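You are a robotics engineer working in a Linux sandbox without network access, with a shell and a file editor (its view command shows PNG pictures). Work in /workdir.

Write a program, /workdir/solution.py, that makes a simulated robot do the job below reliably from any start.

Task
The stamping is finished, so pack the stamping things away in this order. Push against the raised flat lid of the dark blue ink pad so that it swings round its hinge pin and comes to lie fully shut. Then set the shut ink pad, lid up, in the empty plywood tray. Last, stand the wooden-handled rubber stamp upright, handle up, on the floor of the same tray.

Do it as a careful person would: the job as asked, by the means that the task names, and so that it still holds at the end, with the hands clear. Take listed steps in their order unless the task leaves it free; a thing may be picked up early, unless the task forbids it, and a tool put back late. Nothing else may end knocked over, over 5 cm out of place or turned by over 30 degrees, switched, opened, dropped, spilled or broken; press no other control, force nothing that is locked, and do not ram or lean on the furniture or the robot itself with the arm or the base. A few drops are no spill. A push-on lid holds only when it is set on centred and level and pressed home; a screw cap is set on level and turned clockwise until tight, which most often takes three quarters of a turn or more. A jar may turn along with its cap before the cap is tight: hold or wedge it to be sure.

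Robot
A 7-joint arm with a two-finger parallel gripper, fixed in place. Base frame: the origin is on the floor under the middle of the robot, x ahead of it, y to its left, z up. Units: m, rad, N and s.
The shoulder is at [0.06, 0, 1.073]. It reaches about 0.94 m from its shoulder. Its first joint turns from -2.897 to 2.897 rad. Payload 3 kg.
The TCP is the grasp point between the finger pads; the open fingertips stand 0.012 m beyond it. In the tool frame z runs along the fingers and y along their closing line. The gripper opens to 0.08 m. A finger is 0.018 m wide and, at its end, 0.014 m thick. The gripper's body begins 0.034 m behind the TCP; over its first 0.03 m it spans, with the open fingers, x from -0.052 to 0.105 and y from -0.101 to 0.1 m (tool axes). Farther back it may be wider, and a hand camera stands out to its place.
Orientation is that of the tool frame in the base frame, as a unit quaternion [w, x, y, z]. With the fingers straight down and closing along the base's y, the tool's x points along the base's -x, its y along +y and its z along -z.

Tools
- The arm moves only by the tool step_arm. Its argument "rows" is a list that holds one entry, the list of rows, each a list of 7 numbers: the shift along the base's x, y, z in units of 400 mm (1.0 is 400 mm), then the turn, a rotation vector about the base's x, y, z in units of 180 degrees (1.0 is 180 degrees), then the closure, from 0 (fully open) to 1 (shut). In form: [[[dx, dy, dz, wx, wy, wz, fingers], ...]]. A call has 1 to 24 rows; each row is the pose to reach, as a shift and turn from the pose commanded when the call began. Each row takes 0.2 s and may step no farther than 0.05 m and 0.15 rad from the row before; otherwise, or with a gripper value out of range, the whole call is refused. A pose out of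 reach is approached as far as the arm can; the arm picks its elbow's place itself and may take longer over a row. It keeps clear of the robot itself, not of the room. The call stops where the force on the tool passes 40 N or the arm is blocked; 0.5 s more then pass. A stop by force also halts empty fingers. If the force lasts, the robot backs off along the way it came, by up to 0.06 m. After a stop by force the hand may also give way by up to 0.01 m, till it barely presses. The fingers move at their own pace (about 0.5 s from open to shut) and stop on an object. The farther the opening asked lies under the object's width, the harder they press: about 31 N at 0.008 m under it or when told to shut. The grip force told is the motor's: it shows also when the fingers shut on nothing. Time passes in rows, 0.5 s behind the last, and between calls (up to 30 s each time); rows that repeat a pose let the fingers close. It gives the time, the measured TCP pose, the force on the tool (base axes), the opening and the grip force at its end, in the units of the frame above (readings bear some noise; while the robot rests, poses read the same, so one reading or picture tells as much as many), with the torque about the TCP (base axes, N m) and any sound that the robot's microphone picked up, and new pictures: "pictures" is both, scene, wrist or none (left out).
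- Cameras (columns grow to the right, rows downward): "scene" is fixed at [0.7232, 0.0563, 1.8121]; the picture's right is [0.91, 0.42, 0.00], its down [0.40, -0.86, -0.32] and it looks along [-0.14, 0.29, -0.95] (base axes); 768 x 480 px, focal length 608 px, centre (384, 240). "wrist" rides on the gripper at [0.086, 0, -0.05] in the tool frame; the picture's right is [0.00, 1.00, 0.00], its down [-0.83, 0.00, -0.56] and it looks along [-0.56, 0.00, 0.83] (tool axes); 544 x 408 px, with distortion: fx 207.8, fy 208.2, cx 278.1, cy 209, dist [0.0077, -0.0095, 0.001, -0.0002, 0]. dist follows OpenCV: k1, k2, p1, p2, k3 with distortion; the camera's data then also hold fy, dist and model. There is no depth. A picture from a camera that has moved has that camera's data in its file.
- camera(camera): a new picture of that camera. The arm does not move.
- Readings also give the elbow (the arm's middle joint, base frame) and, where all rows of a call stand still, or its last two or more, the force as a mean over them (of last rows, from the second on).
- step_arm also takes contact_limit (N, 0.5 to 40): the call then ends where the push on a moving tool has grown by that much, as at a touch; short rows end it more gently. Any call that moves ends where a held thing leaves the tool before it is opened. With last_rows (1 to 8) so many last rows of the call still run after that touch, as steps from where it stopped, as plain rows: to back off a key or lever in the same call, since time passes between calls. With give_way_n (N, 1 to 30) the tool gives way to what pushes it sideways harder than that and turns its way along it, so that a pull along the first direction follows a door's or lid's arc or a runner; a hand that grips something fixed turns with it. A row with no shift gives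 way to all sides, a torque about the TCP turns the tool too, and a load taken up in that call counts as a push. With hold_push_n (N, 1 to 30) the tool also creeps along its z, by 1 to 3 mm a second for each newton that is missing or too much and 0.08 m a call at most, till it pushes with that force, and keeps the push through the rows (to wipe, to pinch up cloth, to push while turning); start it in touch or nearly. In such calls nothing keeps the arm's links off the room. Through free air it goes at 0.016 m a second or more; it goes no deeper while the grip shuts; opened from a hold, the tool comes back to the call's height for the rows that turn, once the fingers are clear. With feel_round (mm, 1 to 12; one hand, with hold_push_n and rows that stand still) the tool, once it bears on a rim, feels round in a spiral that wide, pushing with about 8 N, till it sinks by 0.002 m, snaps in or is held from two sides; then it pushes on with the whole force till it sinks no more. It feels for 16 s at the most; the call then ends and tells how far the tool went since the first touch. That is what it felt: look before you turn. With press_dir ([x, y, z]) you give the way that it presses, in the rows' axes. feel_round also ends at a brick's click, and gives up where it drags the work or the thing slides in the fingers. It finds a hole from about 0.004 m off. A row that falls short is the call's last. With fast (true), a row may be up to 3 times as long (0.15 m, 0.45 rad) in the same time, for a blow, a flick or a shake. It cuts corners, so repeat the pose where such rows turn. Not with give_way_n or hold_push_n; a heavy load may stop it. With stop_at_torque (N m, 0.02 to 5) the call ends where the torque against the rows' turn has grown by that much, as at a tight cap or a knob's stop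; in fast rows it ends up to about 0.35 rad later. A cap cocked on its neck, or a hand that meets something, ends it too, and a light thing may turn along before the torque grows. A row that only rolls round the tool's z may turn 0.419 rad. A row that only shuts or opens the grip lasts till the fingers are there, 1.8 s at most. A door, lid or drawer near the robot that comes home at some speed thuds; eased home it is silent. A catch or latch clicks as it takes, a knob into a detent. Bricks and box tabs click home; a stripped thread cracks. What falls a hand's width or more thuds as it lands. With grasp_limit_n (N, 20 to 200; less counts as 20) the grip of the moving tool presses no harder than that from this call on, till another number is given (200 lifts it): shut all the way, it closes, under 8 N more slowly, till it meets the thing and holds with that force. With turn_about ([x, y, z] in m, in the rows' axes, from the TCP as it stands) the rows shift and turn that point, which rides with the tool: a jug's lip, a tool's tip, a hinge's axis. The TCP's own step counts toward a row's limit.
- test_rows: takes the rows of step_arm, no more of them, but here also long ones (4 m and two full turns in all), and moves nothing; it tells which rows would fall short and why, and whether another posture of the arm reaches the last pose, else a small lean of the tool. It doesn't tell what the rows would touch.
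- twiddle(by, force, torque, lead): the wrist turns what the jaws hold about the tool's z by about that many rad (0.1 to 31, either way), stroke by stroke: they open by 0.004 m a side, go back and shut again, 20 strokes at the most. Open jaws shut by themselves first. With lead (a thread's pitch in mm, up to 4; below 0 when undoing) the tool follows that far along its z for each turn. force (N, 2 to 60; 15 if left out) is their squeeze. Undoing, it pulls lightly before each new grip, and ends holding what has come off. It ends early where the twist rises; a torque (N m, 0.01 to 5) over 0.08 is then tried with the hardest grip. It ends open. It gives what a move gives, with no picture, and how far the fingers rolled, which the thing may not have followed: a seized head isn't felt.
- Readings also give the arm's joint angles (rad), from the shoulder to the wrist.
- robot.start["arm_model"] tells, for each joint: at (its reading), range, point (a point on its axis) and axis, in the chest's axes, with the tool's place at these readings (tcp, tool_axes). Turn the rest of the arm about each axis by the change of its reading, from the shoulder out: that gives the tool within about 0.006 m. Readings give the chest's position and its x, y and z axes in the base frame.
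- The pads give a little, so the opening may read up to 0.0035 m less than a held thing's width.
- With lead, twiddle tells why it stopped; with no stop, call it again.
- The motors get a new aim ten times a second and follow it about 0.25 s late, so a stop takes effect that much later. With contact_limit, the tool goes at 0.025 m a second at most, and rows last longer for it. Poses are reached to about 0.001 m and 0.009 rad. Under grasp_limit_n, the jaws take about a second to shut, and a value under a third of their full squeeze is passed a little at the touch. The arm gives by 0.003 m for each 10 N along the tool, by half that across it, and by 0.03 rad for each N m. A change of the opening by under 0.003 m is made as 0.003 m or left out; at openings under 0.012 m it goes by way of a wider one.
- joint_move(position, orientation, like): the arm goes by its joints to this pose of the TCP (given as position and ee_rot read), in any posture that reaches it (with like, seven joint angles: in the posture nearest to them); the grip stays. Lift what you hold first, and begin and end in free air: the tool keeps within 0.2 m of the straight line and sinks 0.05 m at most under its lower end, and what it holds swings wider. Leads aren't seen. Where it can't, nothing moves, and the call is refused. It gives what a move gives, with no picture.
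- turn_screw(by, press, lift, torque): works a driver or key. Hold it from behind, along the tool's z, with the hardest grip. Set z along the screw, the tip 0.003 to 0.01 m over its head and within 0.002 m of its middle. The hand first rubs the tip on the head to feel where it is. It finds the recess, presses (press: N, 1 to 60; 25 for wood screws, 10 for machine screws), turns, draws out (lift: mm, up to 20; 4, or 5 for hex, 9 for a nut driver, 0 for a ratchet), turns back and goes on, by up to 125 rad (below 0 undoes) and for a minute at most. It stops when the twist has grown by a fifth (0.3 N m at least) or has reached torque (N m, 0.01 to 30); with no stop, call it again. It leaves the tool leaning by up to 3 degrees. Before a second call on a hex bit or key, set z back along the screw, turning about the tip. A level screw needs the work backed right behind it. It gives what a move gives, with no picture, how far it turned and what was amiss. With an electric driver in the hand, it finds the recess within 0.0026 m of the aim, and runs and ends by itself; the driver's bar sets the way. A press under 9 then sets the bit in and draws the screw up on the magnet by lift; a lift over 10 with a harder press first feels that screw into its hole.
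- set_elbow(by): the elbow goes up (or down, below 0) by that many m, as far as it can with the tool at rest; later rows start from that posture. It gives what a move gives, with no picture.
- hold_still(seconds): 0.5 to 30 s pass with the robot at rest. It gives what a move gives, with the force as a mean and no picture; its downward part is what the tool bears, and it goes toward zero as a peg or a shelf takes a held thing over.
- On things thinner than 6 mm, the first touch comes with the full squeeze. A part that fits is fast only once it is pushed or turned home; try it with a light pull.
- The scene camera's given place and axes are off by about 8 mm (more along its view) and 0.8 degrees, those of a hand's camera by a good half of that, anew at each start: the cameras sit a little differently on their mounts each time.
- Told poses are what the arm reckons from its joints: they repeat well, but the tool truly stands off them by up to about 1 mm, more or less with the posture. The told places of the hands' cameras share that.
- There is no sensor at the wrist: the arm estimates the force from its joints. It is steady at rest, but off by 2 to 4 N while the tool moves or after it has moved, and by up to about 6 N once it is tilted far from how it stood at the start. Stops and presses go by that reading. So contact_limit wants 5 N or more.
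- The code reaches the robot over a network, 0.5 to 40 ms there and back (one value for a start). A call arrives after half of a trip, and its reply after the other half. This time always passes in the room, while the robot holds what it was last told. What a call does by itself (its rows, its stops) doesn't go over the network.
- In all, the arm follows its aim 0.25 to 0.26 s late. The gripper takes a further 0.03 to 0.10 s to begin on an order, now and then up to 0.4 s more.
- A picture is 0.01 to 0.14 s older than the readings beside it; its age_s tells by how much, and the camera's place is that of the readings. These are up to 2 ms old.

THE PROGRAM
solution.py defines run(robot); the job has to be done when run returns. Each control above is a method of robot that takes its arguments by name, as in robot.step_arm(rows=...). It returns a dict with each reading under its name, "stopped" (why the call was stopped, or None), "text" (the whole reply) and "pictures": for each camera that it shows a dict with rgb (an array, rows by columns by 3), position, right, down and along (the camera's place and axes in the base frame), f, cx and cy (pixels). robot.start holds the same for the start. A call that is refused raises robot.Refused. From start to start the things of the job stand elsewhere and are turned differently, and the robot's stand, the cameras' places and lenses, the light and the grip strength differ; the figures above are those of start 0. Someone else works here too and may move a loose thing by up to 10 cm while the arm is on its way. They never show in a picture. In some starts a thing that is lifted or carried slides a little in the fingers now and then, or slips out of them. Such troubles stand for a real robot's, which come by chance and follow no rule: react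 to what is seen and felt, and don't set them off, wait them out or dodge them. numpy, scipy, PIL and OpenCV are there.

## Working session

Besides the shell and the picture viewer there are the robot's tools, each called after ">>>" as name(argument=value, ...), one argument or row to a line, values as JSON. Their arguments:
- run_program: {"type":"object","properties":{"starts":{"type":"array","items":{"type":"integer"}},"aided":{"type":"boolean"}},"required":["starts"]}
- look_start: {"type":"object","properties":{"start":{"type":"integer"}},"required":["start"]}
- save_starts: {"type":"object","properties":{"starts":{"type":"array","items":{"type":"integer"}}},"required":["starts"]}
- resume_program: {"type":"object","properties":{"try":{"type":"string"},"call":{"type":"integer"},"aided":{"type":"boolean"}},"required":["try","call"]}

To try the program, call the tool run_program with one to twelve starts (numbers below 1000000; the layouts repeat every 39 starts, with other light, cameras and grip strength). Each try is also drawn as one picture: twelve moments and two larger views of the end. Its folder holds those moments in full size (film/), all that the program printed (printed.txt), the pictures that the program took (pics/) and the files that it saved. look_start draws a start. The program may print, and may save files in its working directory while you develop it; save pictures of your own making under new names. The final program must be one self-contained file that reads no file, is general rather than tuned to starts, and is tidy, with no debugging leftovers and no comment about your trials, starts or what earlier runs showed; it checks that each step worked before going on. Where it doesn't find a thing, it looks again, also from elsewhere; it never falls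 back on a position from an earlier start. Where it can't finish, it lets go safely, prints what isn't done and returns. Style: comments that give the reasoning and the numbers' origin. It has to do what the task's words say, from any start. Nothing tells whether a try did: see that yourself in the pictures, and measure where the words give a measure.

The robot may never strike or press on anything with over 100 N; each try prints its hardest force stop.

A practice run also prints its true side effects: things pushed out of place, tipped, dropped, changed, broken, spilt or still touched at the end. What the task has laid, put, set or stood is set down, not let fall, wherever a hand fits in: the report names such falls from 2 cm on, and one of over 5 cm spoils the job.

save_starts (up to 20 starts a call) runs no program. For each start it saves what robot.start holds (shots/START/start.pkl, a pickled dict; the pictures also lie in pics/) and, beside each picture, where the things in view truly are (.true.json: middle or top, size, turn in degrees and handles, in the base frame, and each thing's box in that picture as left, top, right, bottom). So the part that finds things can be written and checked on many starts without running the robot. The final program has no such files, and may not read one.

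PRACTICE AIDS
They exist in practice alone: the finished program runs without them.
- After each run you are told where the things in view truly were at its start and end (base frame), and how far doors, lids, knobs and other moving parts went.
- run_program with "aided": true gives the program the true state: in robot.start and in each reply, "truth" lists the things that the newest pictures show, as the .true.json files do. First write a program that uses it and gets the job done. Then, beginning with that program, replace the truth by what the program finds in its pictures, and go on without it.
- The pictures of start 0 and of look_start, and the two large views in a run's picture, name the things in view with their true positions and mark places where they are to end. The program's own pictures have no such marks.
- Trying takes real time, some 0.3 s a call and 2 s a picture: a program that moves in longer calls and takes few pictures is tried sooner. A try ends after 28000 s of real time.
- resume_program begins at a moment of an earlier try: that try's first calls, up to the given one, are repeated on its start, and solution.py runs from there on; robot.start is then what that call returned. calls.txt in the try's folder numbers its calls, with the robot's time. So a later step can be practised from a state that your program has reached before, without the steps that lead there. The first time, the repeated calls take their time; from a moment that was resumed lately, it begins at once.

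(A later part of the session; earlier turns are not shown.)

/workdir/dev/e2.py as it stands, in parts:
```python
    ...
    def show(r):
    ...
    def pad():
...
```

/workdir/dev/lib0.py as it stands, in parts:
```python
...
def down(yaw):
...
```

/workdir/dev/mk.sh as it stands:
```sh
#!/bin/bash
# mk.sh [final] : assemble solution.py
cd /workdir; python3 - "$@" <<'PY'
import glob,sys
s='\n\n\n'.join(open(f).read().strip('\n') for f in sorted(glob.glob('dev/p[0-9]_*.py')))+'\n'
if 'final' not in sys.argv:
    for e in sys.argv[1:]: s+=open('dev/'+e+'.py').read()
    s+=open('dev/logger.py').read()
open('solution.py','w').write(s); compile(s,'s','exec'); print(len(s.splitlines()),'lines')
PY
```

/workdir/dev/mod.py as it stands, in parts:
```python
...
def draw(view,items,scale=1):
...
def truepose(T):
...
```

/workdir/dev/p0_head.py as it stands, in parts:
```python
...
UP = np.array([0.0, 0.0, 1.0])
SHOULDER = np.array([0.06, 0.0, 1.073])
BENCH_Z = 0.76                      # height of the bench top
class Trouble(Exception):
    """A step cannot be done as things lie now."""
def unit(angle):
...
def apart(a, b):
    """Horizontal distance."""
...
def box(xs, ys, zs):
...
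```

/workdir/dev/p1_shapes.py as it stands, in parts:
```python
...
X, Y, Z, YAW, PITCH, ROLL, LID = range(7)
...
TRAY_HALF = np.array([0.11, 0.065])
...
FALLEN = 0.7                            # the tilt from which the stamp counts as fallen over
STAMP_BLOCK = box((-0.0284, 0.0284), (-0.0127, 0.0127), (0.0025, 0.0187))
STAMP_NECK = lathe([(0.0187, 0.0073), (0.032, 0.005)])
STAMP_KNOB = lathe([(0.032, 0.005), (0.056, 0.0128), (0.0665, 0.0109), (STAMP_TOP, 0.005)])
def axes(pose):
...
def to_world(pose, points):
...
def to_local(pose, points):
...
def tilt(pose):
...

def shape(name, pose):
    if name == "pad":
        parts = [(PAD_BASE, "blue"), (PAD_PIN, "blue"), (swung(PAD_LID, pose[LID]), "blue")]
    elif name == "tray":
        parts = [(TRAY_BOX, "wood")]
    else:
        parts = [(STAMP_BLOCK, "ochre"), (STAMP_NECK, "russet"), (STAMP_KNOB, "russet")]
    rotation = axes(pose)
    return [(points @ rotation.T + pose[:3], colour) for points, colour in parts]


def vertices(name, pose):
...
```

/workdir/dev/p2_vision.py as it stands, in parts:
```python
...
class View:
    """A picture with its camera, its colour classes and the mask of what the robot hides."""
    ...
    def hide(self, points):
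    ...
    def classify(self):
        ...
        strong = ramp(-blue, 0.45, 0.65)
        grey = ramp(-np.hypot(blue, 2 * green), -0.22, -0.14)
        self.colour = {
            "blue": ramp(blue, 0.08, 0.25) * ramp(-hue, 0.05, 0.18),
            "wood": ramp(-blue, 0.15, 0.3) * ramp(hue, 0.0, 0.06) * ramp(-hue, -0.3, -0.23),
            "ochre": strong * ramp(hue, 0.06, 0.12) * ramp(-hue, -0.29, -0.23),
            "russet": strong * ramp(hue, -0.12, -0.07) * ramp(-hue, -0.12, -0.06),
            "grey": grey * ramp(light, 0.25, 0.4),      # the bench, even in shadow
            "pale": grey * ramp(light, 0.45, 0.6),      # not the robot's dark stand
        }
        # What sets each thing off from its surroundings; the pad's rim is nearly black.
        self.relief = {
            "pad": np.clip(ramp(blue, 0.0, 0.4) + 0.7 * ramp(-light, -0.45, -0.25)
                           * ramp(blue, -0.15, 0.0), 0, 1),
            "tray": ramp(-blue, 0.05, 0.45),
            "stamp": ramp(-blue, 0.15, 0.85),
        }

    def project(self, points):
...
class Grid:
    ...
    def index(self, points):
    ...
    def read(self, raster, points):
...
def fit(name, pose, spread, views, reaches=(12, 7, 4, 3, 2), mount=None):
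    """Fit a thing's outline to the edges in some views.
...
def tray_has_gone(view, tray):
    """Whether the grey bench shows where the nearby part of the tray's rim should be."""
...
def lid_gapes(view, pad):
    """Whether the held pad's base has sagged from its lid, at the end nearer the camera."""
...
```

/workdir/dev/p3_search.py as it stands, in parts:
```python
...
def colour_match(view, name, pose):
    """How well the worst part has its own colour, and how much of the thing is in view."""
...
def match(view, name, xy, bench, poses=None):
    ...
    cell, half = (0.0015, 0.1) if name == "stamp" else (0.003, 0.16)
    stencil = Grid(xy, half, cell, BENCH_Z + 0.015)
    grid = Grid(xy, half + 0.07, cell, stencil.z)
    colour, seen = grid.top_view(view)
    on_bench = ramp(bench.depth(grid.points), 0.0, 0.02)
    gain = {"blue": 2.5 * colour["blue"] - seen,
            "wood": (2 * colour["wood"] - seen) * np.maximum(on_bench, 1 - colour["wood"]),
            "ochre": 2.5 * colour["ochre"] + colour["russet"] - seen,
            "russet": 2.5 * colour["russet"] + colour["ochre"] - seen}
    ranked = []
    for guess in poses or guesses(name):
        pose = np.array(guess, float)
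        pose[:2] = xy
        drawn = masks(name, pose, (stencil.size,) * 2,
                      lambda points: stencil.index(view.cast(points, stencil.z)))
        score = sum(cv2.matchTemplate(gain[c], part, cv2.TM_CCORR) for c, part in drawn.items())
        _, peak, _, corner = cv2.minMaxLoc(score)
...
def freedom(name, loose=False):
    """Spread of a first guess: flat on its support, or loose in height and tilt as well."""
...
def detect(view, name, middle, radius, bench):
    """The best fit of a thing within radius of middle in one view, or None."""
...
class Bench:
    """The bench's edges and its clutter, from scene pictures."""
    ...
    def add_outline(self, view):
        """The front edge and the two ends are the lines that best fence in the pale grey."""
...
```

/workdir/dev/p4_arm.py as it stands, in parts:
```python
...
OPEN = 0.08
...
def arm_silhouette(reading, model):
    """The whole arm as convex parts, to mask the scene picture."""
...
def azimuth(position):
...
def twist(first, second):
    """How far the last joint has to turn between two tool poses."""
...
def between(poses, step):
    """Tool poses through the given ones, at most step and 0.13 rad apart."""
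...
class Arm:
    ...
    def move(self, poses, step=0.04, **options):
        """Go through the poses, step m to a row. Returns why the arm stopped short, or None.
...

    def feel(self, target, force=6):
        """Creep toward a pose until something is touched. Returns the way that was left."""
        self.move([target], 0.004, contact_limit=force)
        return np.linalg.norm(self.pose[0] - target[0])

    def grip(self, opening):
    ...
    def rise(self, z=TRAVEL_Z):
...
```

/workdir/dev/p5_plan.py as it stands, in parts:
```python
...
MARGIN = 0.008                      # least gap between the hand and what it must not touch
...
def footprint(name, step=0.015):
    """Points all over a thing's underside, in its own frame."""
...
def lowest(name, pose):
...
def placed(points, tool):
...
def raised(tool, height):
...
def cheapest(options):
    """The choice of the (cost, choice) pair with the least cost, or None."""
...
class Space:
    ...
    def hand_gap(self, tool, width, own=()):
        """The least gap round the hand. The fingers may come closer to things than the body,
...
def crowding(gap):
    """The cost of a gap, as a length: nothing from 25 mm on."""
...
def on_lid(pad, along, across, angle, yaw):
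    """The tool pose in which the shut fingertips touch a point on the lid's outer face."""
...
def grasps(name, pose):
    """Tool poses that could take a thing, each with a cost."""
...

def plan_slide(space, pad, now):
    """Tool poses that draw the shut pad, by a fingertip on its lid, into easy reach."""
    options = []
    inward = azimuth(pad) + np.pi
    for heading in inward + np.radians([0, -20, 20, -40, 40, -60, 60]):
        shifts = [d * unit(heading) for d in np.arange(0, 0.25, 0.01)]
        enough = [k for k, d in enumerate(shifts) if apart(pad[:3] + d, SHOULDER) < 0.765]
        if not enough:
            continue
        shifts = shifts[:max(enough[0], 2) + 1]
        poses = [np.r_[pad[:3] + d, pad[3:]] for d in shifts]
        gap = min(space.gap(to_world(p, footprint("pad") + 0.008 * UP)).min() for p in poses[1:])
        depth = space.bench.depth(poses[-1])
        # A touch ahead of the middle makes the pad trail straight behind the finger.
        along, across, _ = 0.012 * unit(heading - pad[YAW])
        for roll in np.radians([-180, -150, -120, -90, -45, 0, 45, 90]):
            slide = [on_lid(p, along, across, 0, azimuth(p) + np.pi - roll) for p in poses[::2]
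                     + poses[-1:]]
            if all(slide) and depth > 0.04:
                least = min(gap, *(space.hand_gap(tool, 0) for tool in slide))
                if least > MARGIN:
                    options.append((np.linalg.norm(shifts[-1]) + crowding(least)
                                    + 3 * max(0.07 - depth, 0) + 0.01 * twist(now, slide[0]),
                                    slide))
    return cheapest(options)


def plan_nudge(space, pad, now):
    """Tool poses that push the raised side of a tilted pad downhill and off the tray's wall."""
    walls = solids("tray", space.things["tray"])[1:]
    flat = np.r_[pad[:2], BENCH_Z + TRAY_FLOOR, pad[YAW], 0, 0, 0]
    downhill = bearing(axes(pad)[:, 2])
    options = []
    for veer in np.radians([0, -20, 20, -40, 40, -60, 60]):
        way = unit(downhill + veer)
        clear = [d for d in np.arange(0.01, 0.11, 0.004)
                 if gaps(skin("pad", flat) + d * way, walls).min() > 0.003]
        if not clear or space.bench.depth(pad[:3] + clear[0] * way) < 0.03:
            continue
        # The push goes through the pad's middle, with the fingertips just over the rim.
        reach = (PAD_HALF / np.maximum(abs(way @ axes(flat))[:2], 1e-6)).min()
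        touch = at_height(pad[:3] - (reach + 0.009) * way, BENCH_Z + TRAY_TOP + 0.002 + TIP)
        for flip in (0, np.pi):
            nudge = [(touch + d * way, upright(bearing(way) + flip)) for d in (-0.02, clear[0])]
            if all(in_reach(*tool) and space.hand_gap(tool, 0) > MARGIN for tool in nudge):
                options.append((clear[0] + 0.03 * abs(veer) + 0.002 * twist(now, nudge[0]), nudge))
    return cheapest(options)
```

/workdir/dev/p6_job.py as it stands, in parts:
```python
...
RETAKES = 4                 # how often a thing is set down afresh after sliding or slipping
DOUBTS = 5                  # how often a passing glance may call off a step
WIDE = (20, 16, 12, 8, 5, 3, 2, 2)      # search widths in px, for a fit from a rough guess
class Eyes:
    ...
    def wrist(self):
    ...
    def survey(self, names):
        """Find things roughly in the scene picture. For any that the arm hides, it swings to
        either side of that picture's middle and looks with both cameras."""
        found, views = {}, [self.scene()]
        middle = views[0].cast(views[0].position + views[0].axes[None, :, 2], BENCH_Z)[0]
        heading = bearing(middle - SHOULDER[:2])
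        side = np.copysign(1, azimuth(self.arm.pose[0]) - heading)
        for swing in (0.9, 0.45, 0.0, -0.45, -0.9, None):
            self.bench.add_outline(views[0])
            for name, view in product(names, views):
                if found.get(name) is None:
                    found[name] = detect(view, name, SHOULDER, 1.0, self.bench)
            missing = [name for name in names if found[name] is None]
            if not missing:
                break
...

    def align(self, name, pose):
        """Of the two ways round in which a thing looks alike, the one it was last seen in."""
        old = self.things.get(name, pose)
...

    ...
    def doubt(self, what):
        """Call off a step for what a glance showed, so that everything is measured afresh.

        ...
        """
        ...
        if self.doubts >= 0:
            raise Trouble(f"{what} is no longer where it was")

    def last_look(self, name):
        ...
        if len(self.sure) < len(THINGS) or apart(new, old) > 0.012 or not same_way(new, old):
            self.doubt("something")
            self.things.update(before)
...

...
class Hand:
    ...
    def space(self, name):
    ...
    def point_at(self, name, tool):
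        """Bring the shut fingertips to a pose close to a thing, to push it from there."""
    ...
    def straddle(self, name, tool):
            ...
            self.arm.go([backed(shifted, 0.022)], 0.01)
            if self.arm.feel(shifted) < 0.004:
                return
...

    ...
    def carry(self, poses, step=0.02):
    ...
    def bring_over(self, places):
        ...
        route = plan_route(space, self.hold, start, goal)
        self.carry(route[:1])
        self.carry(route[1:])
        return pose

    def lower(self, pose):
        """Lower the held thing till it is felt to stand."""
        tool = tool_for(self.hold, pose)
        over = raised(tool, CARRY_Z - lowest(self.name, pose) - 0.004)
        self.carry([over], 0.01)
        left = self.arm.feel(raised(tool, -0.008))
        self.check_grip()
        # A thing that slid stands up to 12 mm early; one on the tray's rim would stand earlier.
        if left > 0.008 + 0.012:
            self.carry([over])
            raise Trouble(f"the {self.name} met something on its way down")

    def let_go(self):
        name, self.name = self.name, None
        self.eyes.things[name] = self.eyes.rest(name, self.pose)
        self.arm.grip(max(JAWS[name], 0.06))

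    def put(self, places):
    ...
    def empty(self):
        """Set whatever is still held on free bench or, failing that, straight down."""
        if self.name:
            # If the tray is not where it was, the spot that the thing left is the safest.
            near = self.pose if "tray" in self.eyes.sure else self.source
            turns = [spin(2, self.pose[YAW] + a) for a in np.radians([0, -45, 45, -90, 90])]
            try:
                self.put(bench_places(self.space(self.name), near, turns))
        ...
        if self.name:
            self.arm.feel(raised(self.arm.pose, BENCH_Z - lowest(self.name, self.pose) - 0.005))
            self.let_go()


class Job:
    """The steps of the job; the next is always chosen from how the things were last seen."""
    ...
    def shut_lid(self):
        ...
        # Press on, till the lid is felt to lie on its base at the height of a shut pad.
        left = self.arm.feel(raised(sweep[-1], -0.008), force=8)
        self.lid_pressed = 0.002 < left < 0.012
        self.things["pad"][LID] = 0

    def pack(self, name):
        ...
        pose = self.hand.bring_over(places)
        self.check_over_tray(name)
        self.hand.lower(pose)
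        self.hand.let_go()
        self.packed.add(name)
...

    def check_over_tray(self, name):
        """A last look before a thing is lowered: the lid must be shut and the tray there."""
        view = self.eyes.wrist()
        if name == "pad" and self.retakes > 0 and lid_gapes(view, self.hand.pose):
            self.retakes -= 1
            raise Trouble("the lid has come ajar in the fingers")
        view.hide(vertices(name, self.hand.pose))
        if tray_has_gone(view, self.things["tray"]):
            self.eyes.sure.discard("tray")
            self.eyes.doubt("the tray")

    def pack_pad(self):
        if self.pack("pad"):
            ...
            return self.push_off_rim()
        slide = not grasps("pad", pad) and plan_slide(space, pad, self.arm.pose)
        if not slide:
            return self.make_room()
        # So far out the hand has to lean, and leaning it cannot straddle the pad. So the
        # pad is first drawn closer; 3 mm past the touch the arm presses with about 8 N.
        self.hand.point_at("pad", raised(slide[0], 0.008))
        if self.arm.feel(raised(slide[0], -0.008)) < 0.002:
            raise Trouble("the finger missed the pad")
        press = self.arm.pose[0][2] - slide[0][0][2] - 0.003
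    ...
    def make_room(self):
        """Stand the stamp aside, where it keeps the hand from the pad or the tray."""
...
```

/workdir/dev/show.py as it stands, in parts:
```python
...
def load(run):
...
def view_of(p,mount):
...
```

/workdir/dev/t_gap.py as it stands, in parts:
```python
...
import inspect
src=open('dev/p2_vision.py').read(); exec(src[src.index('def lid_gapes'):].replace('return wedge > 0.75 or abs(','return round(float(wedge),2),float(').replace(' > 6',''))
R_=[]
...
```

```bash
cd /workdir && L=runs/009_start96/log.txt; n=$(grep -n "cannot get at" $L | head -1 | cut -d: -f1); head -$n $L | grep -v "     fit" | cut -c1-170 | sed -n '/straddle/,$p' | head -40; echo; grep -A12 "gapes#273" runs/008_start48/log.txt | cut -c1-170; python3 dev/show.py 009_start99 33 73 76 79
```

```text
> straddle pad
   #27 t50.2 step n3 p[ 0.7772 -0.0049  0.7957] lean0 rho-0.16 q-0.45,-0.40 F[ 0.8 -2.4  0.9] w0.0800  
   #28 t52.1 step n7 p[ 0.7778 -0.0053  0.7734] lean0 rho-0.16 q-0.46,-0.42 F[ 0.8 -1.6  2.1] w0.0800 6 
   #29 t53.5 step n3 p[ 0.7777 -0.0052  0.7734] lean0 rho-0.16 q-0.46,-0.42 F[ 0.8 -1.4  2.1] w0.0749  
   #30 t55.0 step n3 p[ 0.7776 -0.0048  0.8103] lean0 rho-0.15 q-0.47,-0.41 F[ 0.2 -2.  -0.1] w0.0749  
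   #31 t59.5 step n20 p[0.5332 0.2393 0.8092] lean0 rho-0.19 q-0.39,-0.45 F[ 1.5 -4.4 -0.9] w0.0747  
   #32 t63.3 step n16 p[0.3631 0.452  0.8099] lean0 rho-0.22 q-0.22,-0.37 F[-1.1 -1.9  1. ] w0.0747  
  gapes#33 False pad(0.363 0.452 0.796 y69 t0 l0.0) E[1.1 1.9 1.4 y-0.0 L2.2 T1]
> lower
   #34 t64.3 step n2 p[0.363  0.452  0.8046] lean0 rho-0.22 q-0.22,-0.37 F[ 3.1 -1.9 -4. ] w0.0747  
   #35 t65.8 step n10 p[0.3617 0.452  0.7939] lean0 rho-0.22 q-0.21,-0.38 F[-1.2 -2.6 -0.8] w0.0747 6 r 5: TOUCH; the commanded pose now lies on the row's line, as far al
   #36 t66.8 step n2 p[0.363  0.4527 0.8054] lean0 rho-0.22 q-0.21,-0.37 F[-0.9 -1.2 -1.2] w0.0747  
! lower: the pad met something on its way down
! pack_pad: the pad met something on its way down
> empty
> put
   #37 t67.9 step n2 p[0.3629 0.4525 0.8096] lean0 rho-0.22 q-0.21,-0.37 F[-0.4 -3.  -2.3] w0.0747  
   #38 t70.9 step n12 p[0.5276 0.3849 0.8093] lean0 rho-0.51 q-0.24,-0.67 F[-0.4 -1.3  0.9] w0.0747  
> lower
   #39 t71.8 step n2 p[0.5275 0.385  0.806 ] lean0 rho-0.51 q-0.24,-0.67 F[-0.7  0.3  0.6] w0.0747  
   #40 t74.5 step n12 p[0.5281 0.385  0.7757] lean0 rho-0.51 q-0.21,-0.68 F[-2.3 -0.7 -0.8] w0.0747 6 r 11: TOUCH; the commanded pose now lies on the row's line, as far a
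   #41 t75.7 step n3 p[0.528  0.3851 0.7757] lean0 rho-0.51 q-0.21,-0.68 F[-2.5 -0.9 -0.4] w0.0800  
> look tray
   #42 t77.4 step n6 p[0.5271 0.3846 0.8998] lean0 rho-0.51 q-0.26,-0.61 F[-0.9 -1.4 -0.9] w0.0800  
   #43 t79.1 step n6 p[0.376  0.4862 0.9304] lean0 rho-0.51 q-0.17,-0.55 F[ 1.6 -2.3 -1.6] w0.0800  
  obs#44 tray(0.376 0.485 0.760 y69 t0) E[0.7 -0.2 0.0 y-0.0] unsure: stamp pad
> look stamp
   #45 t82.4 step n13 p[0.7025 0.2553 0.9002] lean0 rho-0.51 q-0.37,-0.68 F[ 1.  -0.2 -1.5] w0.0800  
  obs#46 stamp(0.703 0.255 0.760 y123 t0) E[1.2 0.5 0.0 y-0.5] unsure: pad
> look pad
   #47 t84.4 step n7 p[0.5276 0.385  0.899 ] lean0 rho-0.50 q-0.26,-0.60 F[-0.7 -1.9  0.8] w0.0800  
  obs#48 pad(0.528 0.384 0.760 y68 t0 l4.4) E[0.9 0.1 0.0 y-0.8 L1.3] unsure:
> shut_lid
   #49 t88.1 step n14 p[0.5485 0.3762 0.9007] lean0 rho1.03 q-0.55,0.81 F[-1.6 -2.2  0.9] w0.0800  
  obs#50 pad(0.528 0.384 0.760 y68 t0 l1.9) E[0.5 -0.1 0.0 y-0.6 L1.3] unsure:
   #51 t89.7 step n3 p[0.5486 0.3762 0.9008] lean0 rho1.03 q-0.55,0.81 F[-1.6 -2.2  0.8] w0.0000  
   #52 t94.4 step n11 p[0.5482 0.3758 0.8013] lean0 rho1.04 q-0.43,0.74 F[-0.2 -0.7  0.2] w0.0000 8 
   #53 t95.5 step n2 p[0.5487 0.3752 0.7939] lean0 rho1.03 q-0.42,0.73 F[-2.  -0.2 -0.1] w0.0000 12 
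   #54 t96.7 step n5 p[0.5492 0.3762 0.7895] lean0 rho1.04 q-0.44,0.72 F[ 0.2 -3.8  0.5] w0.0000 8 r 3: TOUCH; the commanded pose now lies on the row's line, as far along
> look pad

  gapes#273 True pad(0.372 0.492 0.795 y-106 t0 l0.0) E[-3.7 0.5 16.4 y0.2 L25.6 T22]
! pack_pad: the lid has come ajar in the fingers
> empty
> put
   #274 t445.1 step n2 p[0.3724 0.4915 0.8097] lean0 rho-0.29 q0.25,-0.12 F[ 0.6 -0.8 -1.8] w0.0742  
   #275 t448.0 step n12 p[0.5366 0.424  0.8092] lean0 rho-0.56 q0.20,-0.43 F[ 0.   0.1 -1.4] w0.0742  
> lower
   #276 t448.9 step n2 p[0.5366 0.424  0.8063] lean0 rho-0.57 q0.20,-0.44 F[ 1.3  0.5 -0.3] w0.0742  
   #277 t451.0 step n12 p[0.5367 0.4244 0.7844] lean0 rho-0.57 q0.19,-0.43 F[0.7 0.3 0.3] w0.0742 6 r 8: TOUCH; the commanded pose now lies on the row's line, as far alon
   #278 t452.3 step n3 p[0.5368 0.4244 0.7846] lean0 rho-0.57 q0.19,-0.43 F[ 0.2  0.3 -0.1] w0.0800  
> look tray
   #279 t454.1 step n6 p[0.5372 0.4234 0.8999] lean0 rho-0.57 q0.24,-0.47 F[-0.1  0.4 -1.5] w0.0800  
   #280 t455.8 step n6 p[0.3815 0.5261 0.9296] lean0 rho-0.57 q0.38,-0.44 F[ 1.1 -0.3  1.2] w0.0800  
```

View /workdir/z.png

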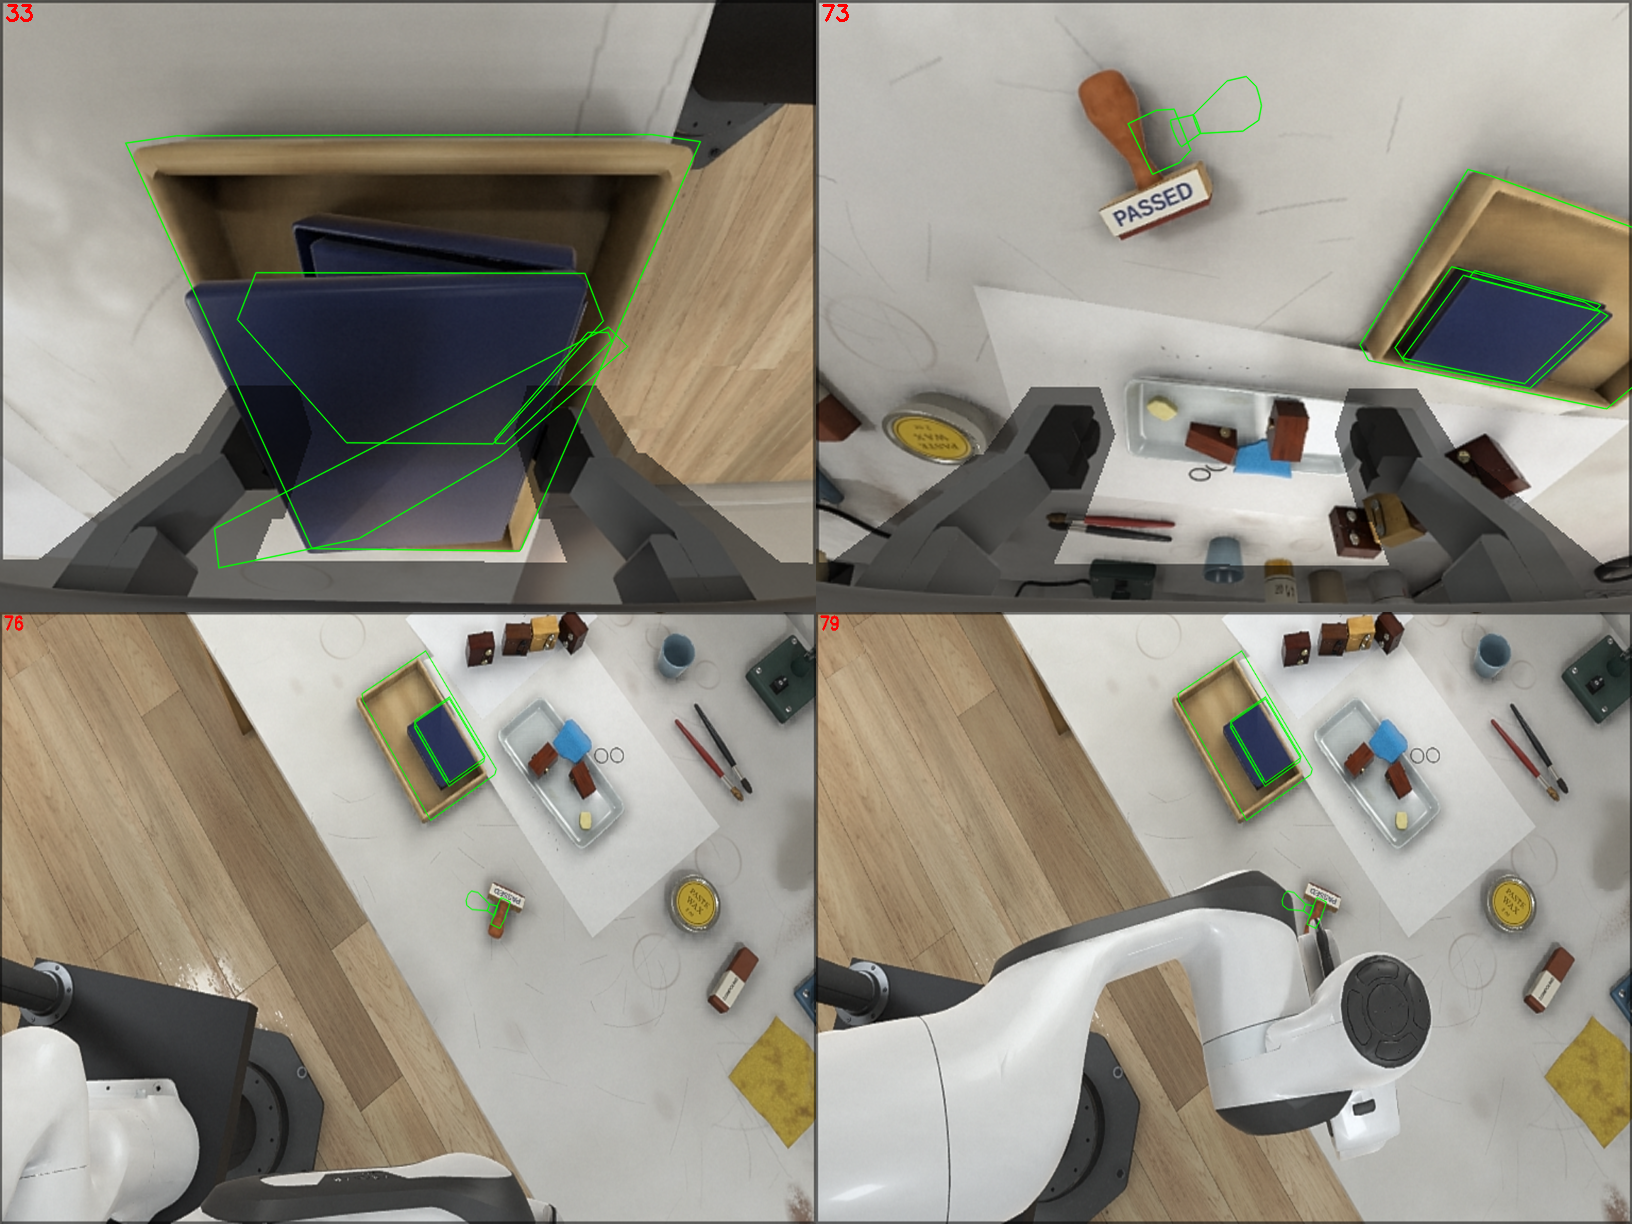

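```bash
cd /workdir && python3 - <<'E'
p='dev/p1_shapes.py'; s=open(p).read()
s=s.replace('''        parts = [(STAMP_BLOCK, "ochre"), (STAMP_NECK, "russet"), (STAMP_KNOB, "russet")]
    rotation = axes(pose)
''','''        # Lying on a long side, the block may show its white label instead of its wood.
        parts = [(STAMP_BLOCK, "any" if abs(rotation[2, 1]) > 0.7 else "ochre"),
                 (STAMP_NECK, "russet"), (STAMP_KNOB, "russet")]
''').replace('''def shape(name, pose):
''','''def shape(name, pose):
    rotation = axes(pose)
''')
open(p,'w').write(s)
p='dev/p2_vision.py'; s=open(p).read()
s=s.replace('''robot's dark stand
''','''robot's dark stand
            "any": np.ones_like(grey),
''')
open(p,'w').write(s)
p='dev/p3_search.py'; s=open(p).read()
s=s.replace('''colour["ochre"] - seen}''','''colour["ochre"] - seen,
            "any": 1.5 * colour["ochre"]}''')
open(p,'w').write(s)
E
cat dev/t_scene.py; cat > dev/t_fall.py <<'E'
import sys
exec(open('/workdir/dev/show.py').read().split("if __name__")[0])
P,m=load('009_start99'); st=pickle.load(open('shots/0/start.pkl','rb'))
b=Bench(); b.add_outline(View(P[1][2],arm_silhouette(P[1][3],st['arm_model'])))
ims=[]
for k in (73,74,76,77,79,80,82,83,85,86):
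    p=P[k]; v=view_of(p,m) if p[1]=='wrist' else View(p[2],arm_silhouette(p[3],st['arm_model']))
    r=detect(v,'stamp',SHOULDER,1.0,b)
    if r is None: print(k,p[1],None); continue
    print(k,p[1],r,fit('stamp',r,freedom('stamp'),[v],(3,2))[1],colour_match(v,'stamp',r))
    c=v.project(r[:3]).astype(int)*4; im=draw(v,[('stamp',r)],4); im=cv2.copyMakeBorder(im,400,400,400,400,0); ims.append(im[c[1]+100:c[1]+600,c[0]+150:c[0]+650])
cv2.imwrite('z.png',np.hstack(ims[:3]))
E
python3 dev/t_fall.py
```

```text
exec(open('/workdir/dev/mod.py').read())
import json,time
ims=[]
for i in map(int,sys.argv[1:]) if sys.argv[1:] else range(40):
    s=pickle.load(open(f'shots/{i}/start.pkl','rb')); T=truepose(json.load(open(f'shots/{i}/pics/000_scene.true.json'))['things'])
    t0=time.time()
    v=View(s['pictures']['scene'],arm_silhouette(s,s['arm_model'])); b=Bench(); b.add_outline(v)
    found={};o=''
    for n in('pad','stamp','tray'):
        p=detect(v,n,SHOULDER,1.1,b)
        if p is None: o+=' %s NONE'%n; continue
        found[n]=p; d=p-T[n]; dy=wrap(d[3]) if n=='pad' else wrap(2*d[3])/2
        o+=' | %s %3.0f %3.0f y%3.0f %s q%.2f %.2f %.2f'%(n,d[0]*1e3,d[1]*1e3,np.degrees(dy),'l%.0f'%np.degrees(p[6]) if n=='pad' else 'LYING' if tilt(p)>.1 else '',fit(n,p,freedom(n),[v],(2,))[1],*colour_match(v,n,p))
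    b.add_clutter(v,found)
    print(i,o,'%.1fs'%(time.time()-t0))
    im=draw(v,found.items())
    for lev,col in((b.depth(b.grid.points)>0,(0,0,255)),(b.busy>.5,(255,0,255))):
        for c in cv2.findContours(lev.astype(np.uint8),cv2.RETR_LIST,cv2.CHAIN_APPROX_SIMPLE)[0]:
            P=np.c_[b.grid.corner+c[:,0]*b.grid.cell,np.full(len(c),BENCH_Z)]; cv2.polylines(im,[v.project(P).astype(np.int32)],True,col,2)
    cv2.putText(im,str(i),(10,30),0,1,(0,0,255),2); ims.append(cv2.resize(im,(384,240),interpolation=cv2.INTER_AREA))
while len(ims)%5: ims.append(ims[0]*0)
cv2.imwrite('z.png',np.vstack([np.hstack(ims[k:k+5]) for k in range(0,len(ims),5)]))
73 wrist [0.5525 0.4357 0.773  6.0743 0.     1.5708 0.    ] 0.7966101694915254 (np.float32(0.87020177), np.float32(1.0))
74 scene None
76 scene [0.5404 0.4256 0.773  6.0675 0.     1.5708 0.    ] 0.6326530612244898 (np.float32(0.72206014), np.float32(1.0))
77 wrist None
79 scene None
80 wrist [0.5517 0.4365 0.773  6.0677 0.     1.5708 0.    ] 0.6415094339622641 (np.float32(0.82143927), np.float32(1.0))
82 scene [0.5413 0.4262 0.773  6.0513 0.     1.5708 0.    ] 0.7647058823529411 (np.float32(0.7269938), np.float32(0.729697))
83 wrist [0.5515 0.4352 0.773  6.0617 0.     1.5708 0.    ] 0.6875 (np.float32(0.7504644), np.float32(1.0))
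85 scene [0.5405 0.4256 0.773  6.0661 0.     1.5708 0.    ] 0.6326530612244898 (np.float32(0.73968506), np.float32(1.0))
86 wrist [ 0.5484  0.4366  0.773  -0.2078  0.      1.5708  0.    ] 0.6811594202898551 (np.float32(0.77558684), np.float32(1.0))
```

```bash
cd /workdir && cp z.png z2.png && python3 dev/t_scene.py | grep -E "NONE|LYING" | cut -c1-200; cat > dev/t_fp.py <<'E'
exec(open('/workdir/dev/show.py').read().split("if __name__")[0])
import json
# false positives with the stamp hidden, and upright taken for fallen
for i in range(40):
    s=pickle.load(open(f'shots/{i}/start.pkl','rb')); T=truepose(json.load(open(f'shots/{i}/pics/000_scene.true.json'))['things'])
    v=View(s['pictures']['scene'],arm_silhouette(s,s['arm_model'])); b=Bench(); b.add_outline(v)
    v.hide(to_world(T['stamp'],box((-.04,.04),(-.04,.04),(-.01,.09))))
    p=detect(v,'stamp',SHOULDER,1.0,b)
    if p is not None: print(i,'FP',p,fit('stamp',p,freedom('stamp'),[v],(2,))[1],colour_match(v,'stamp',p))
n=0
for d in sorted(glob.glob('runs/009_*')):
    P,m=load(d[5:]); b=Bench(); b.add_outline(View([p for p in P.values() if p[1]=='scene'][0][2],[]))
    for k in sorted(P)[:22]:
        p=P[k]
        if p[1]!='wrist' or 'stamp' not in p[4] or p[4]['stamp'][4] or p[3]['width']<.079: continue
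        v=view_of(p,m); t=p[4]['stamp']; r=detect(v,'stamp',v.position,.3,b); n+=1
        if r is not None and (apart(r,t)>.02 or tilt(r)>.1): print(d[-3:],k,r,'off %.3f'%apart(r,t),fit('stamp',r,freedom('stamp'),[v],(2,))[1],colour_match(v,'stamp',r))
print(n)
E
python3 dev/t_fp.py
```

```text
12  | pad -11  -9 y -1 l106 q1.00 0.93 1.00 stamp NONE | tray -11  -0 y -0  q0.94 0.81 0.77 1.0s
25  | pad  -6 -25 y -2 l103 q0.76 0.88 1.00 | stamp  -0 -26 y  4  q0.93 0.72 1.00 tray NONE 1.1s
3 FP [0.6037 0.8336 0.773  3.7991 0.     1.5708 0.    ] 0.5714285714285714 (np.float32(1.0), np.float32(0.5284951))
t95 60 [0.335  0.5458 0.773  0.9161 0.     1.5708 0.    ] off 0.014 0.9855072463768116 (np.float32(0.85095525), np.float32(0.93388605))
189
```

View /workdir/z2.png

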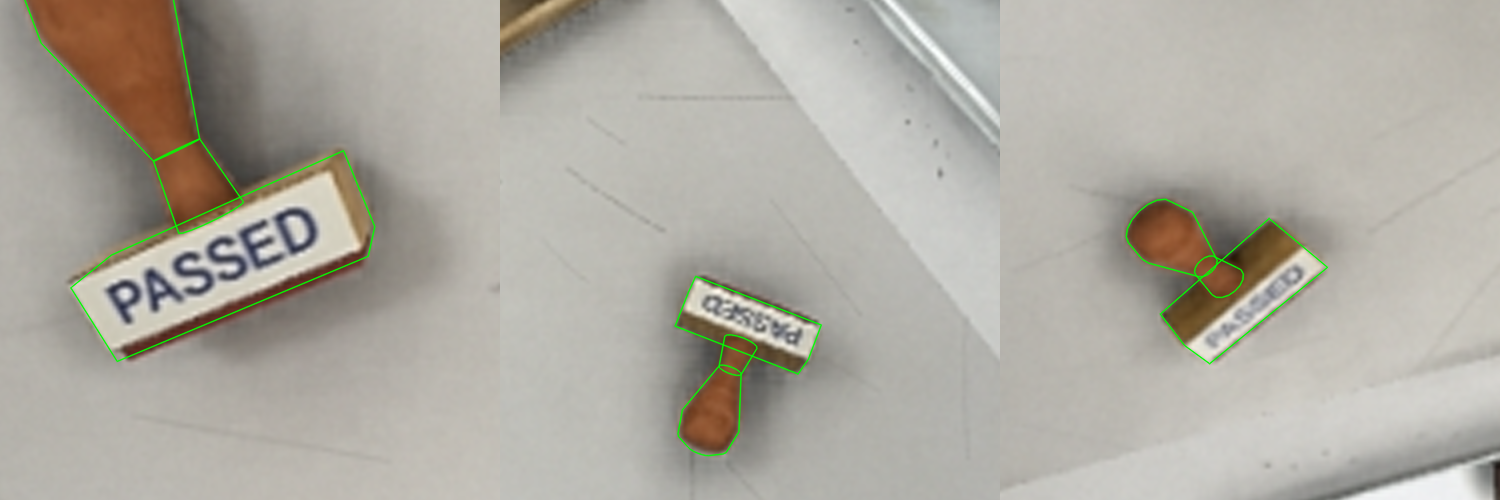

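```bash
cd /workdir && python3 - <<'E'
def edit(p,*pairs):
    s=open(p).read()
    for a,b in pairs:
        assert s.count(a)==1,(p,a,s.count(a))
        s=s.replace(a,b)
    open(p,'w').write(s)
edit('dev/p4_arm.py',('''    def feel(self, target, force=6):
        """Creep toward a pose until something is touched. Returns the way that was left."""
        self.move([target], 0.004, contact_limit=force)
        return np.linalg.norm(self.pose[0] - target[0])
''','''    def feel(self, goal, past=0.008, force=6):
        """Creep down to a pose and a little past it, until something is touched.

        Returns how far above the pose that was. The force reading alone can drift by as
        much as a touch, so an early one has to be felt twice.
        """
        for _ in range(2):
            self.move([(goal[0] - past * UP, goal[1])], 0.004, contact_limit=force)
            early = self.pose[0][2] - goal[0][2]
            if early < 0.003:
                break
        return early
'''))
edit('dev/p6_job.py',
('''                    found[name] = detect(view, name, SHOULDER, 1.0, self.bench)
''','''                    found[name] = self.search(view, name)
'''),
('''    def align(self, name, pose):
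''','''    def search(self, view, name):
        pose = detect(view, name, SHOULDER, 1.0, self.bench)
        # A fallen stamp has little to be known by, so it counts only near where it was.
        nearby = pose is not None and name in self.things and apart(pose, self.things[name]) < 0.3
        return pose if nearby or pose is not None and tilt(pose) < FALLEN else None

    def align(self, name, pose):
'''),
('''            raise Trouble(f"{what} is no longer where it was")''','''            raise Trouble(what)'''),
('''self.doubt("something")''','''self.doubt("something is no longer where it was")'''),
('''DOUBTS = 5 ''','''DOUBTS = 8 '''),
('''if self.arm.feel(shifted) < 0.004:''','''if self.arm.feel(shifted, past=0) < 0.004:'''),
('''        self.carry(route[:1])
        self.carry(route[1:])
        return pose
''','''        self.carry(route[:1])
        path = between([route[0], *route], 0.019)
        # A pad that slides is left hanging by its lid, and its base would drag the tray
        # along. So it is looked at just short of the rim.
        near = [k for k, tool in enumerate(path) if self.tray_gap(tool) < 0.025]
        if self.name == "pad" and near and self.tray_gap(start) > 0:
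            self.carry(path[:max(near[0], 1)])
            if self.dangles():
                self.eyes.doubt("the lid has come ajar in the fingers")
            path = path[near[0]:]
        self.carry(path)
        return pose

    def tray_gap(self, tool):
        """How far the held thing is from being over the tray, with the hand at a pose."""
        foot = placed(placed(footprint(self.name), self.hold), tool)
        return (abs(to_local(self.eyes.things["tray"], foot)[:, :2]) - TRAY_HALF).max(1).min()

    def dangles(self):
        return self.name == "pad" and lid_gapes(self.eyes.wrist(), self.pose)
'''),
('''        left = self.arm.feel(raised(tool, -0.008))
''','''        early = self.arm.feel(tool)
'''),
('''        if left > 0.008 + 0.012:
''','''        if early > 0.012:
'''),
('''        """Set whatever is still held on free bench or, failing that, straight down."""
        if self.name:
''','''        """Set whatever is still held on free bench or, failing that, straight down.

        A pad whose base hangs down into the tray must not be moved sideways at all.
        """
        if self.name and not (self.tray_gap(self.arm.pose) < -0.03 and self.dangles()):
'''),
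('''self.arm.feel(raised(self.arm.pose, BENCH_Z - lowest(self.name, self.pose) - 0.005))''',
 '''self.arm.feel(raised(self.arm.pose, BENCH_Z - lowest(self.name, self.pose)))'''),
('''        left = self.arm.feel(raised(sweep[-1], -0.008), force=8)
        self.lid_pressed = 0.002 < left < 0.012
''','''        self.lid_pressed = -0.006 < self.arm.feel(sweep[-1], force=8) < 0.004
'''),
('''        self.check_over_tray(name)
        self.hand.lower(pose)
''','''        view = self.eyes.wrist()
        view.hide(vertices(name, self.hand.pose))
        if tray_has_gone(view, self.things["tray"]):
            self.eyes.sure.discard("tray")
            self.eyes.doubt("the tray is no longer where it was")
        self.hand.lower(pose)
'''),
('''    def check_over_tray(self, name):
        """A last look before a thing is lowered: the lid must be shut and the tray there."""
        view = self.eyes.wrist()
        if name == "pad" and self.retakes > 0 and lid_gapes(view, self.hand.pose):
            self.retakes -= 1
            raise Trouble("the lid has come ajar in the fingers")
        view.hide(vertices(name, self.hand.pose))
        if tray_has_gone(view, self.things["tray"]):
            self.eyes.sure.discard("tray")
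            self.eyes.doubt("the tray")

''',''),
('''        slide = not grasps("pad", pad) and plan_slide(space, pad, self.arm.pose)
        if not slide:
            return self.make_room()
        # So far out the hand has to lean, and leaning it cannot straddle the pad. So the
        # pad is first drawn closer; 3 mm past the touch the arm presses with about 8 N.
        self.hand.point_at("pad", raised(slide[0], 0.008))
        if self.arm.feel(raised(slide[0], -0.008)) < 0.002:
''','''        slide = not can_straddle(space, pad) and plan_slide(space, pad, self.arm.pose)
        if not slide:
            return self.make_room()
        # The pad lies too close to something, or so far out that the hand has to lean. So it
        # is first slid into the open; 3 mm past the touch the arm presses with about 8 N.
        self.hand.point_at("pad", raised(slide[0], 0.008))
        if self.arm.feel(slide[0]) < -0.006:
'''))
s=open('dev/p5_plan.py').read()
a=s.index('def plan_slide'); b=s.index('def plan_nudge')
s=s[:a]+'''def can_straddle(space, pad, gap=MARGIN):
    return any(space.hand_gap(tool, OPEN) > gap for _, tool in grasps("pad", pad))


def plan_slide(space, pad, now):
    """Tool poses that draw the shut pad, by a fingertip on its lid, to where it can be taken."""
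    options = []
    for heading in azimuth(pad) + np.radians(np.arange(0, 360, 20)):
        poses, room = [], []
        for length in np.arange(0, 0.25, 0.01):
            poses.append(np.r_[pad[:3] + length * unit(heading), pad[3:]])
            room.append(space.gap(to_world(poses[-1], footprint("pad") + 0.008 * UP)).min())
            # With some to spare, since the pad may lag and turn a little.
            there = (length > 0.015 and apart(poses[-1], SHOULDER) < 0.765
                     and can_straddle(space, poses[-1], 0.018))
            blocked = room[-1] < min(room[0] + length / 4, MARGIN)
            if there or blocked:
                break
        depth = space.bench.depth(poses[-1])
        if blocked or not there or depth < 0.04:
            continue
        # A touch ahead of the middle makes the pad trail straight behind the finger.
        along, across, _ = 0.012 * unit(heading - pad[YAW])
        for roll in np.radians([-180, -150, -120, -90, -45, 0, 45, 90]):
            slide = [on_lid(p, along, across, 0, azimuth(p) + np.pi - roll)
                     for p in poses[::2] + poses[-1:]]
            gap = all(slide) and min(space.hand_gap(tool, 0) for tool in slide)
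            if gap > MARGIN:
                options.append((length + crowding(min(gap, *room[1:])) + 3 * max(0.07 - depth, 0)
                                + 0.01 * twist(now, slide[0]), slide))
    return cheapest(options)


'''+s[b:]
open('dev/p5_plan.py','w').write(s)
E
cat dev/t_plan.py; cat dev/e2.py | head -30; sed -n 60,72p runs/009_start99/calls.txt
```

```text
exec(open('/workdir/dev/mod.py').read())
import json,time
for i in map(int,sys.argv[1:]) if sys.argv[1:] else range(39):
    s=pickle.load(open(f'shots/{i}/start.pkl','rb')); T=truepose(json.load(open(f'shots/{i}/pics/000_scene.true.json'))['things'])
    v=View(s['pictures']['scene'],arm_silhouette(s,s['arm_model'])); b=Bench(); b.add_outline(v)
    F={n:detect(v,n,SHOULDER,1.1,b) for n in T}; b.add_clutter(v,{n:(p if p is not None else T[n]) for n,p in F.items()})
    now=tool_pose(s); t0=time.time(); sp=Space(b,T,'pad'); pad=T['pad'].copy()
    sw=plan_push(sp,pad,now); o='%2d r%.2f '%(i,apart(pad,SHOULDER))
    o+='push NONE' if sw is None else 'push lean%2.0f rho%4.0f al%3.0f'%(np.degrees(max(np.arccos(-t[1][2,2]) for t in sw)),np.degrees(to_polar(*sw[0])[5]),1e3*to_local(pad,sw[-1][0])[0])
    o+=' %.1fs'%(time.time()-t0); t0=time.time(); pad[LID]=0
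    if not grasps('pad',pad) or apart(pad,SHOULDER)>.785:
        sl=plan_slide(sp,pad,now)
        if sl is None: o+=' | slide NONE'
        else: d=at_height(sl[-1][0]-sl[0][0],0); pad[:3]+=d; o+=' | slide %.2f'%np.linalg.norm(d)
    o+=' %.1fs'%(time.time()-t0); t0=time.time()
    g=plan_grasp(sp,pad,tray_places(sp),now)
    if g is None: o+=' | grasp NONE'; pad=tray_places(sp)[0][1]
    else:
        h=hold_of(pad,g); _,pl,t=plan_landing(sp,h,tray_places(sp),g); r=plan_route(sp,h,raised(g,.036),raised(t,.031))
        o+=' | grasp %3.0f place %3.0f climb %.0f via %.2f/%.2f'%(1e3*to_local(pad,g[0])[0],1e3*to_local(T['tray'],pl[:3])[0],1e3*(r[0][0][2]-g[0][2]),apart(r[0][0],r[1][0])+apart(r[1][0],r[2][0]),apart(r[0][0],r[2][0])); pad=pl
    o+=' %.1fs'%(time.time()-t0); t0=time.time()
    T['pad']=pad; sp=Space(b,T,'stamp'); P=tray_places(sp); g=plan_grasp(sp,T['stamp'],P,now)
    if g is None: o+=' | stamp NONE'
    else:
        h=hold_of(T['stamp'],g); _,pl,t=plan_landing(sp,h,P,g); r=plan_route(sp,h,raised(g,.036),raised(t,.031)); o+=' | st lean%2.0f %s'%(np.degrees(np.arccos(-g[1][2,2])),np.round(1e3*to_local(T['tray'],pl[:3])[:2]))
    print(o,'%.1fs'%(time.time()-t0),flush=True)
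def run(robot):
    a=Arm(robot)
    d=tr(robot.start)
    def show(r):
        t=tr(r); print('   ',{k:(v.get('centre',v.get('top')),v.get('yaw',v.get('now')),v.get('tilt')) for k,v in t.items()}); d.update(t); return t
    def near(y,p):
        az=np.arctan2(p[1],p[0]-.06)
        return y if np.cos(y-az-np.pi)>0 else y+np.pi
    def pad():
        c=np.array(d['pad']['centre']); piv=np.array(d['lid']['pivot']); h=piv-c; h[2]=0; h/=np.linalg.norm(h); return c,piv,h,np.arctan2(h[1],h[0])
    show(robot.start)
    c,piv,h,ha=pad()
    R=down(near(ha,c))
    a.go([c[0],c[1],0.95],R,g=0); show(a.snap()); c,piv,h,ha=pad();R=down(near(ha,c))
    a.go(piv+h*0.04+Z*0.11,R,g=1); show(a.snap()); c,piv,h,ha=pad(); a.go(piv+h*0.04+Z*0.067)
    P=[]
    for ang in [100,85,70,55,40,25,12,4,0]:
        t=np.radians(ang); u=-h*np.cos(t)+Z*np.sin(t); n=h*np.sin(t)+Z*np.cos(t)
        P.append((piv+0.055*u+0.005*n+h*0.009*np.sin(t)**0.3+Z*0.0115,R))
    a.path(P,step=0.008); a.go(a.p+Z*0.08); a.grip(0); show(a.snap())
    c,piv,h,ha=pad(); R=down(near(ha+np.pi/2,c))
    a.go([c[0],c[1],0.86],R); show(a.snap()); c,piv,h,ha=pad(); R=down(near(ha+np.pi/2,c))
    a.go([c[0],c[1],0.80],R); a.go([c[0],c[1],0.80],R); a.go([c[0],c[1],0.7745],R,contact_limit=6); a.grip(1); show(a.snap())
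    a.go(a.p+Z*0.036); show(a.snap())
    t=np.array(d['tray']['top']); ta=near(np.radians(d['tray']['yaw']),t); tp=t+unit(ta)*0.04
    p0=a.p; R0=a.R; w=Rot.from_matrix(down(ta)@R0.T).as_rotvec()
    for k in (1,2,3):
        a.go(p0+(np.array([tp[0],tp[1],p0[2]])-p0)*k/3,Rot.from_rotvec(w*k/3).as_matrix()@R0,step=0.02); show(a.snap())
        if a.last['stopped']: print(a.last['text']); a.go(a.p+Z*0.1,g=0); show(a.snap()); return
    t=np.array(d['tray']['top']); ta=near(np.radians(d['tray']['yaw']),t); tp=t+unit(ta)*0.04
60 97.9 s camera
61 100.7 s step_arm
62 100.7 s camera
63 102.1 s step_arm
64 103.2 s step_arm
65 105.1 s step_arm
66 106.5 s step_arm
67 107.8 s step_arm
68 110.2 s step_arm
69 111.5 s step_arm
70 113.6 s step_arm
71 113.7 s camera
72 115.6 s step_arm
```

```bash
cd /workdir && cat > dev/res.py <<'E'

# ---- resume shim
import pickle as _p0
_Job0=Job.__init__
def _ji(self,robot):
    if 'arm_model' not in robot.start or not robot.start.get('pictures',{}).get('wrist'):
        o=robot.step_arm(rows=[[[0,0,0,0,0,0,1-min(robot.start.get('width',.08),.08)/.08]]],pictures='both')
        o['arm_model']=_p0.load(open('/workdir/shots/0/start.pkl','rb'))['arm_model']; robot.start=o
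    _Job0(self,robot); self.arm.rise(1.0)
    self.things['stamp']=np.r_[self.arm.pose[0][:2],BENCH_Z,0,0,0,0]
Job.__init__=_ji
E
python3 - <<'E'
import pickle,base64,json,numpy as np
m=pickle.load(open('/workdir/shots/0/start.pkl','rb'))['arm_model']
s=open('/workdir/dev/res.py').read().replace("_p0.load(open('/workdir/shots/0/start.pkl','rb'))['arm_model']",repr({k:np.asarray(v).tolist() if not isinstance(v,str) else v for k,v in m.items()}))
open('/workdir/dev/res.py','w').write(s)
E
dev/mk.sh res; python3 dev/t_plan.py | grep -E "NONE|slide" | cut -c1-150
```

```text
1743 lines
 0 r0.83 push lean45 rho   2 al  0 4.7s | slide 0.07 0.3s | grasp   0 place -36 climb 36 via 0.49/0.47 0.3s | st lean 0 [61. -4.] 0.7s
 2 r0.84 push lean18 rho -54 al-37 3.9s | slide 0.09 0.6s | grasp   0 place  36 climb 36 via 0.38/0.36 0.3s | st lean 0 [-61.  -4.] 0.7s
 3 r0.79 push lean12 rho -41 al-20 2.6s | slide 0.03 0.3s | grasp   0 place -36 climb 36 via 0.77/0.71 0.5s | st lean 0 [61.  4.] 0.7s
 8 r0.87 push lean15 rho  81 al-39 2.9s | slide 0.11 0.5s | grasp   0 place  36 climb 36 via 0.52/0.48 0.3s | st lean 0 [-61.  -4.] 0.5s
 9 r0.80 push lean21 rho  35 al -0 1.8s | slide 0.04 0.2s | grasp   0 place -36 climb 36 via 0.53/0.51 0.2s | st lean 0 [61. -4.] 0.5s
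10 r0.82 push lean12 rho -73 al -1 2.0s | slide 0.08 0.2s | grasp   0 place  36 climb 36 via 0.44/0.44 0.2s | st lean 0 [-65.  -4.] 0.5s
13 r0.80 push lean27 rho -13 al  0 2.2s | slide 0.04 0.2s | grasp   0 place -36 climb 36 via 0.53/0.53 0.3s | st lean 0 [61. -4.] 0.5s
15 r0.85 push lean 9 rho  93 al-38 2.2s | slide 0.12 0.3s | grasp   0 place  36 climb 36 via 0.49/0.49 0.3s | st lean 0 [-65.  -4.] 0.5s
19 r0.81 push lean24 rho -26 al-20 2.7s | slide 0.05 0.3s | grasp   0 place -36 climb 36 via 0.73/0.70 0.4s | st lean 0 [61.  4.] 0.6s
22 r0.81 push lean 6 rho  84 al -1 0.2s | slide 0.05 0.2s | grasp   0 place  36 climb 36 via 0.59/0.58 0.3s | st lean 0 [-61.   4.] 0.5s
25 r0.83 push lean 9 rho -68 al-36 2.5s | slide 0.07 0.4s | grasp   0 place -36 climb 36 via 0.27/0.27 0.2s | st lean 6 [65. -4.] 0.5s
26 r0.85 push lean 9 rho -81 al-37 2.4s | slide 0.09 0.4s | grasp   0 place -36 climb 36 via 0.65/0.56 0.4s | st lean 0 [61. -4.] 0.6s
27 r0.85 push lean12 rho  88 al-22 2.5s | slide 0.09 0.3s | grasp   0 place -36 climb 36 via 0.32/0.32 0.2s | st lean 0 [65. -4.] 0.5s
28 r0.70 push NONE 1.6s 0.0s | grasp NONE 0.0s | st lean 0 [61.  4.] 0.5s
29 r0.80 push lean15 rho-131 al-20 2.5s | slide 0.04 0.2s | grasp   0 place  36 climb 36 via 0.34/0.28 0.3s | st lean 0 [-61.  -4.] 0.6s
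33 r0.86 push lean21 rho  86 al-38 2.9s | slide 0.10 0.4s | grasp   0 place  36 climb 36 via 0.52/0.40 0.3s | st lean 0 [-61.   4.] 0.5s
35 r0.74 push lean 6 rho-161 al  0 0.2s 0.0s | grasp NONE 0.0s | st lean 0 [61.  4.] 0.7s
```

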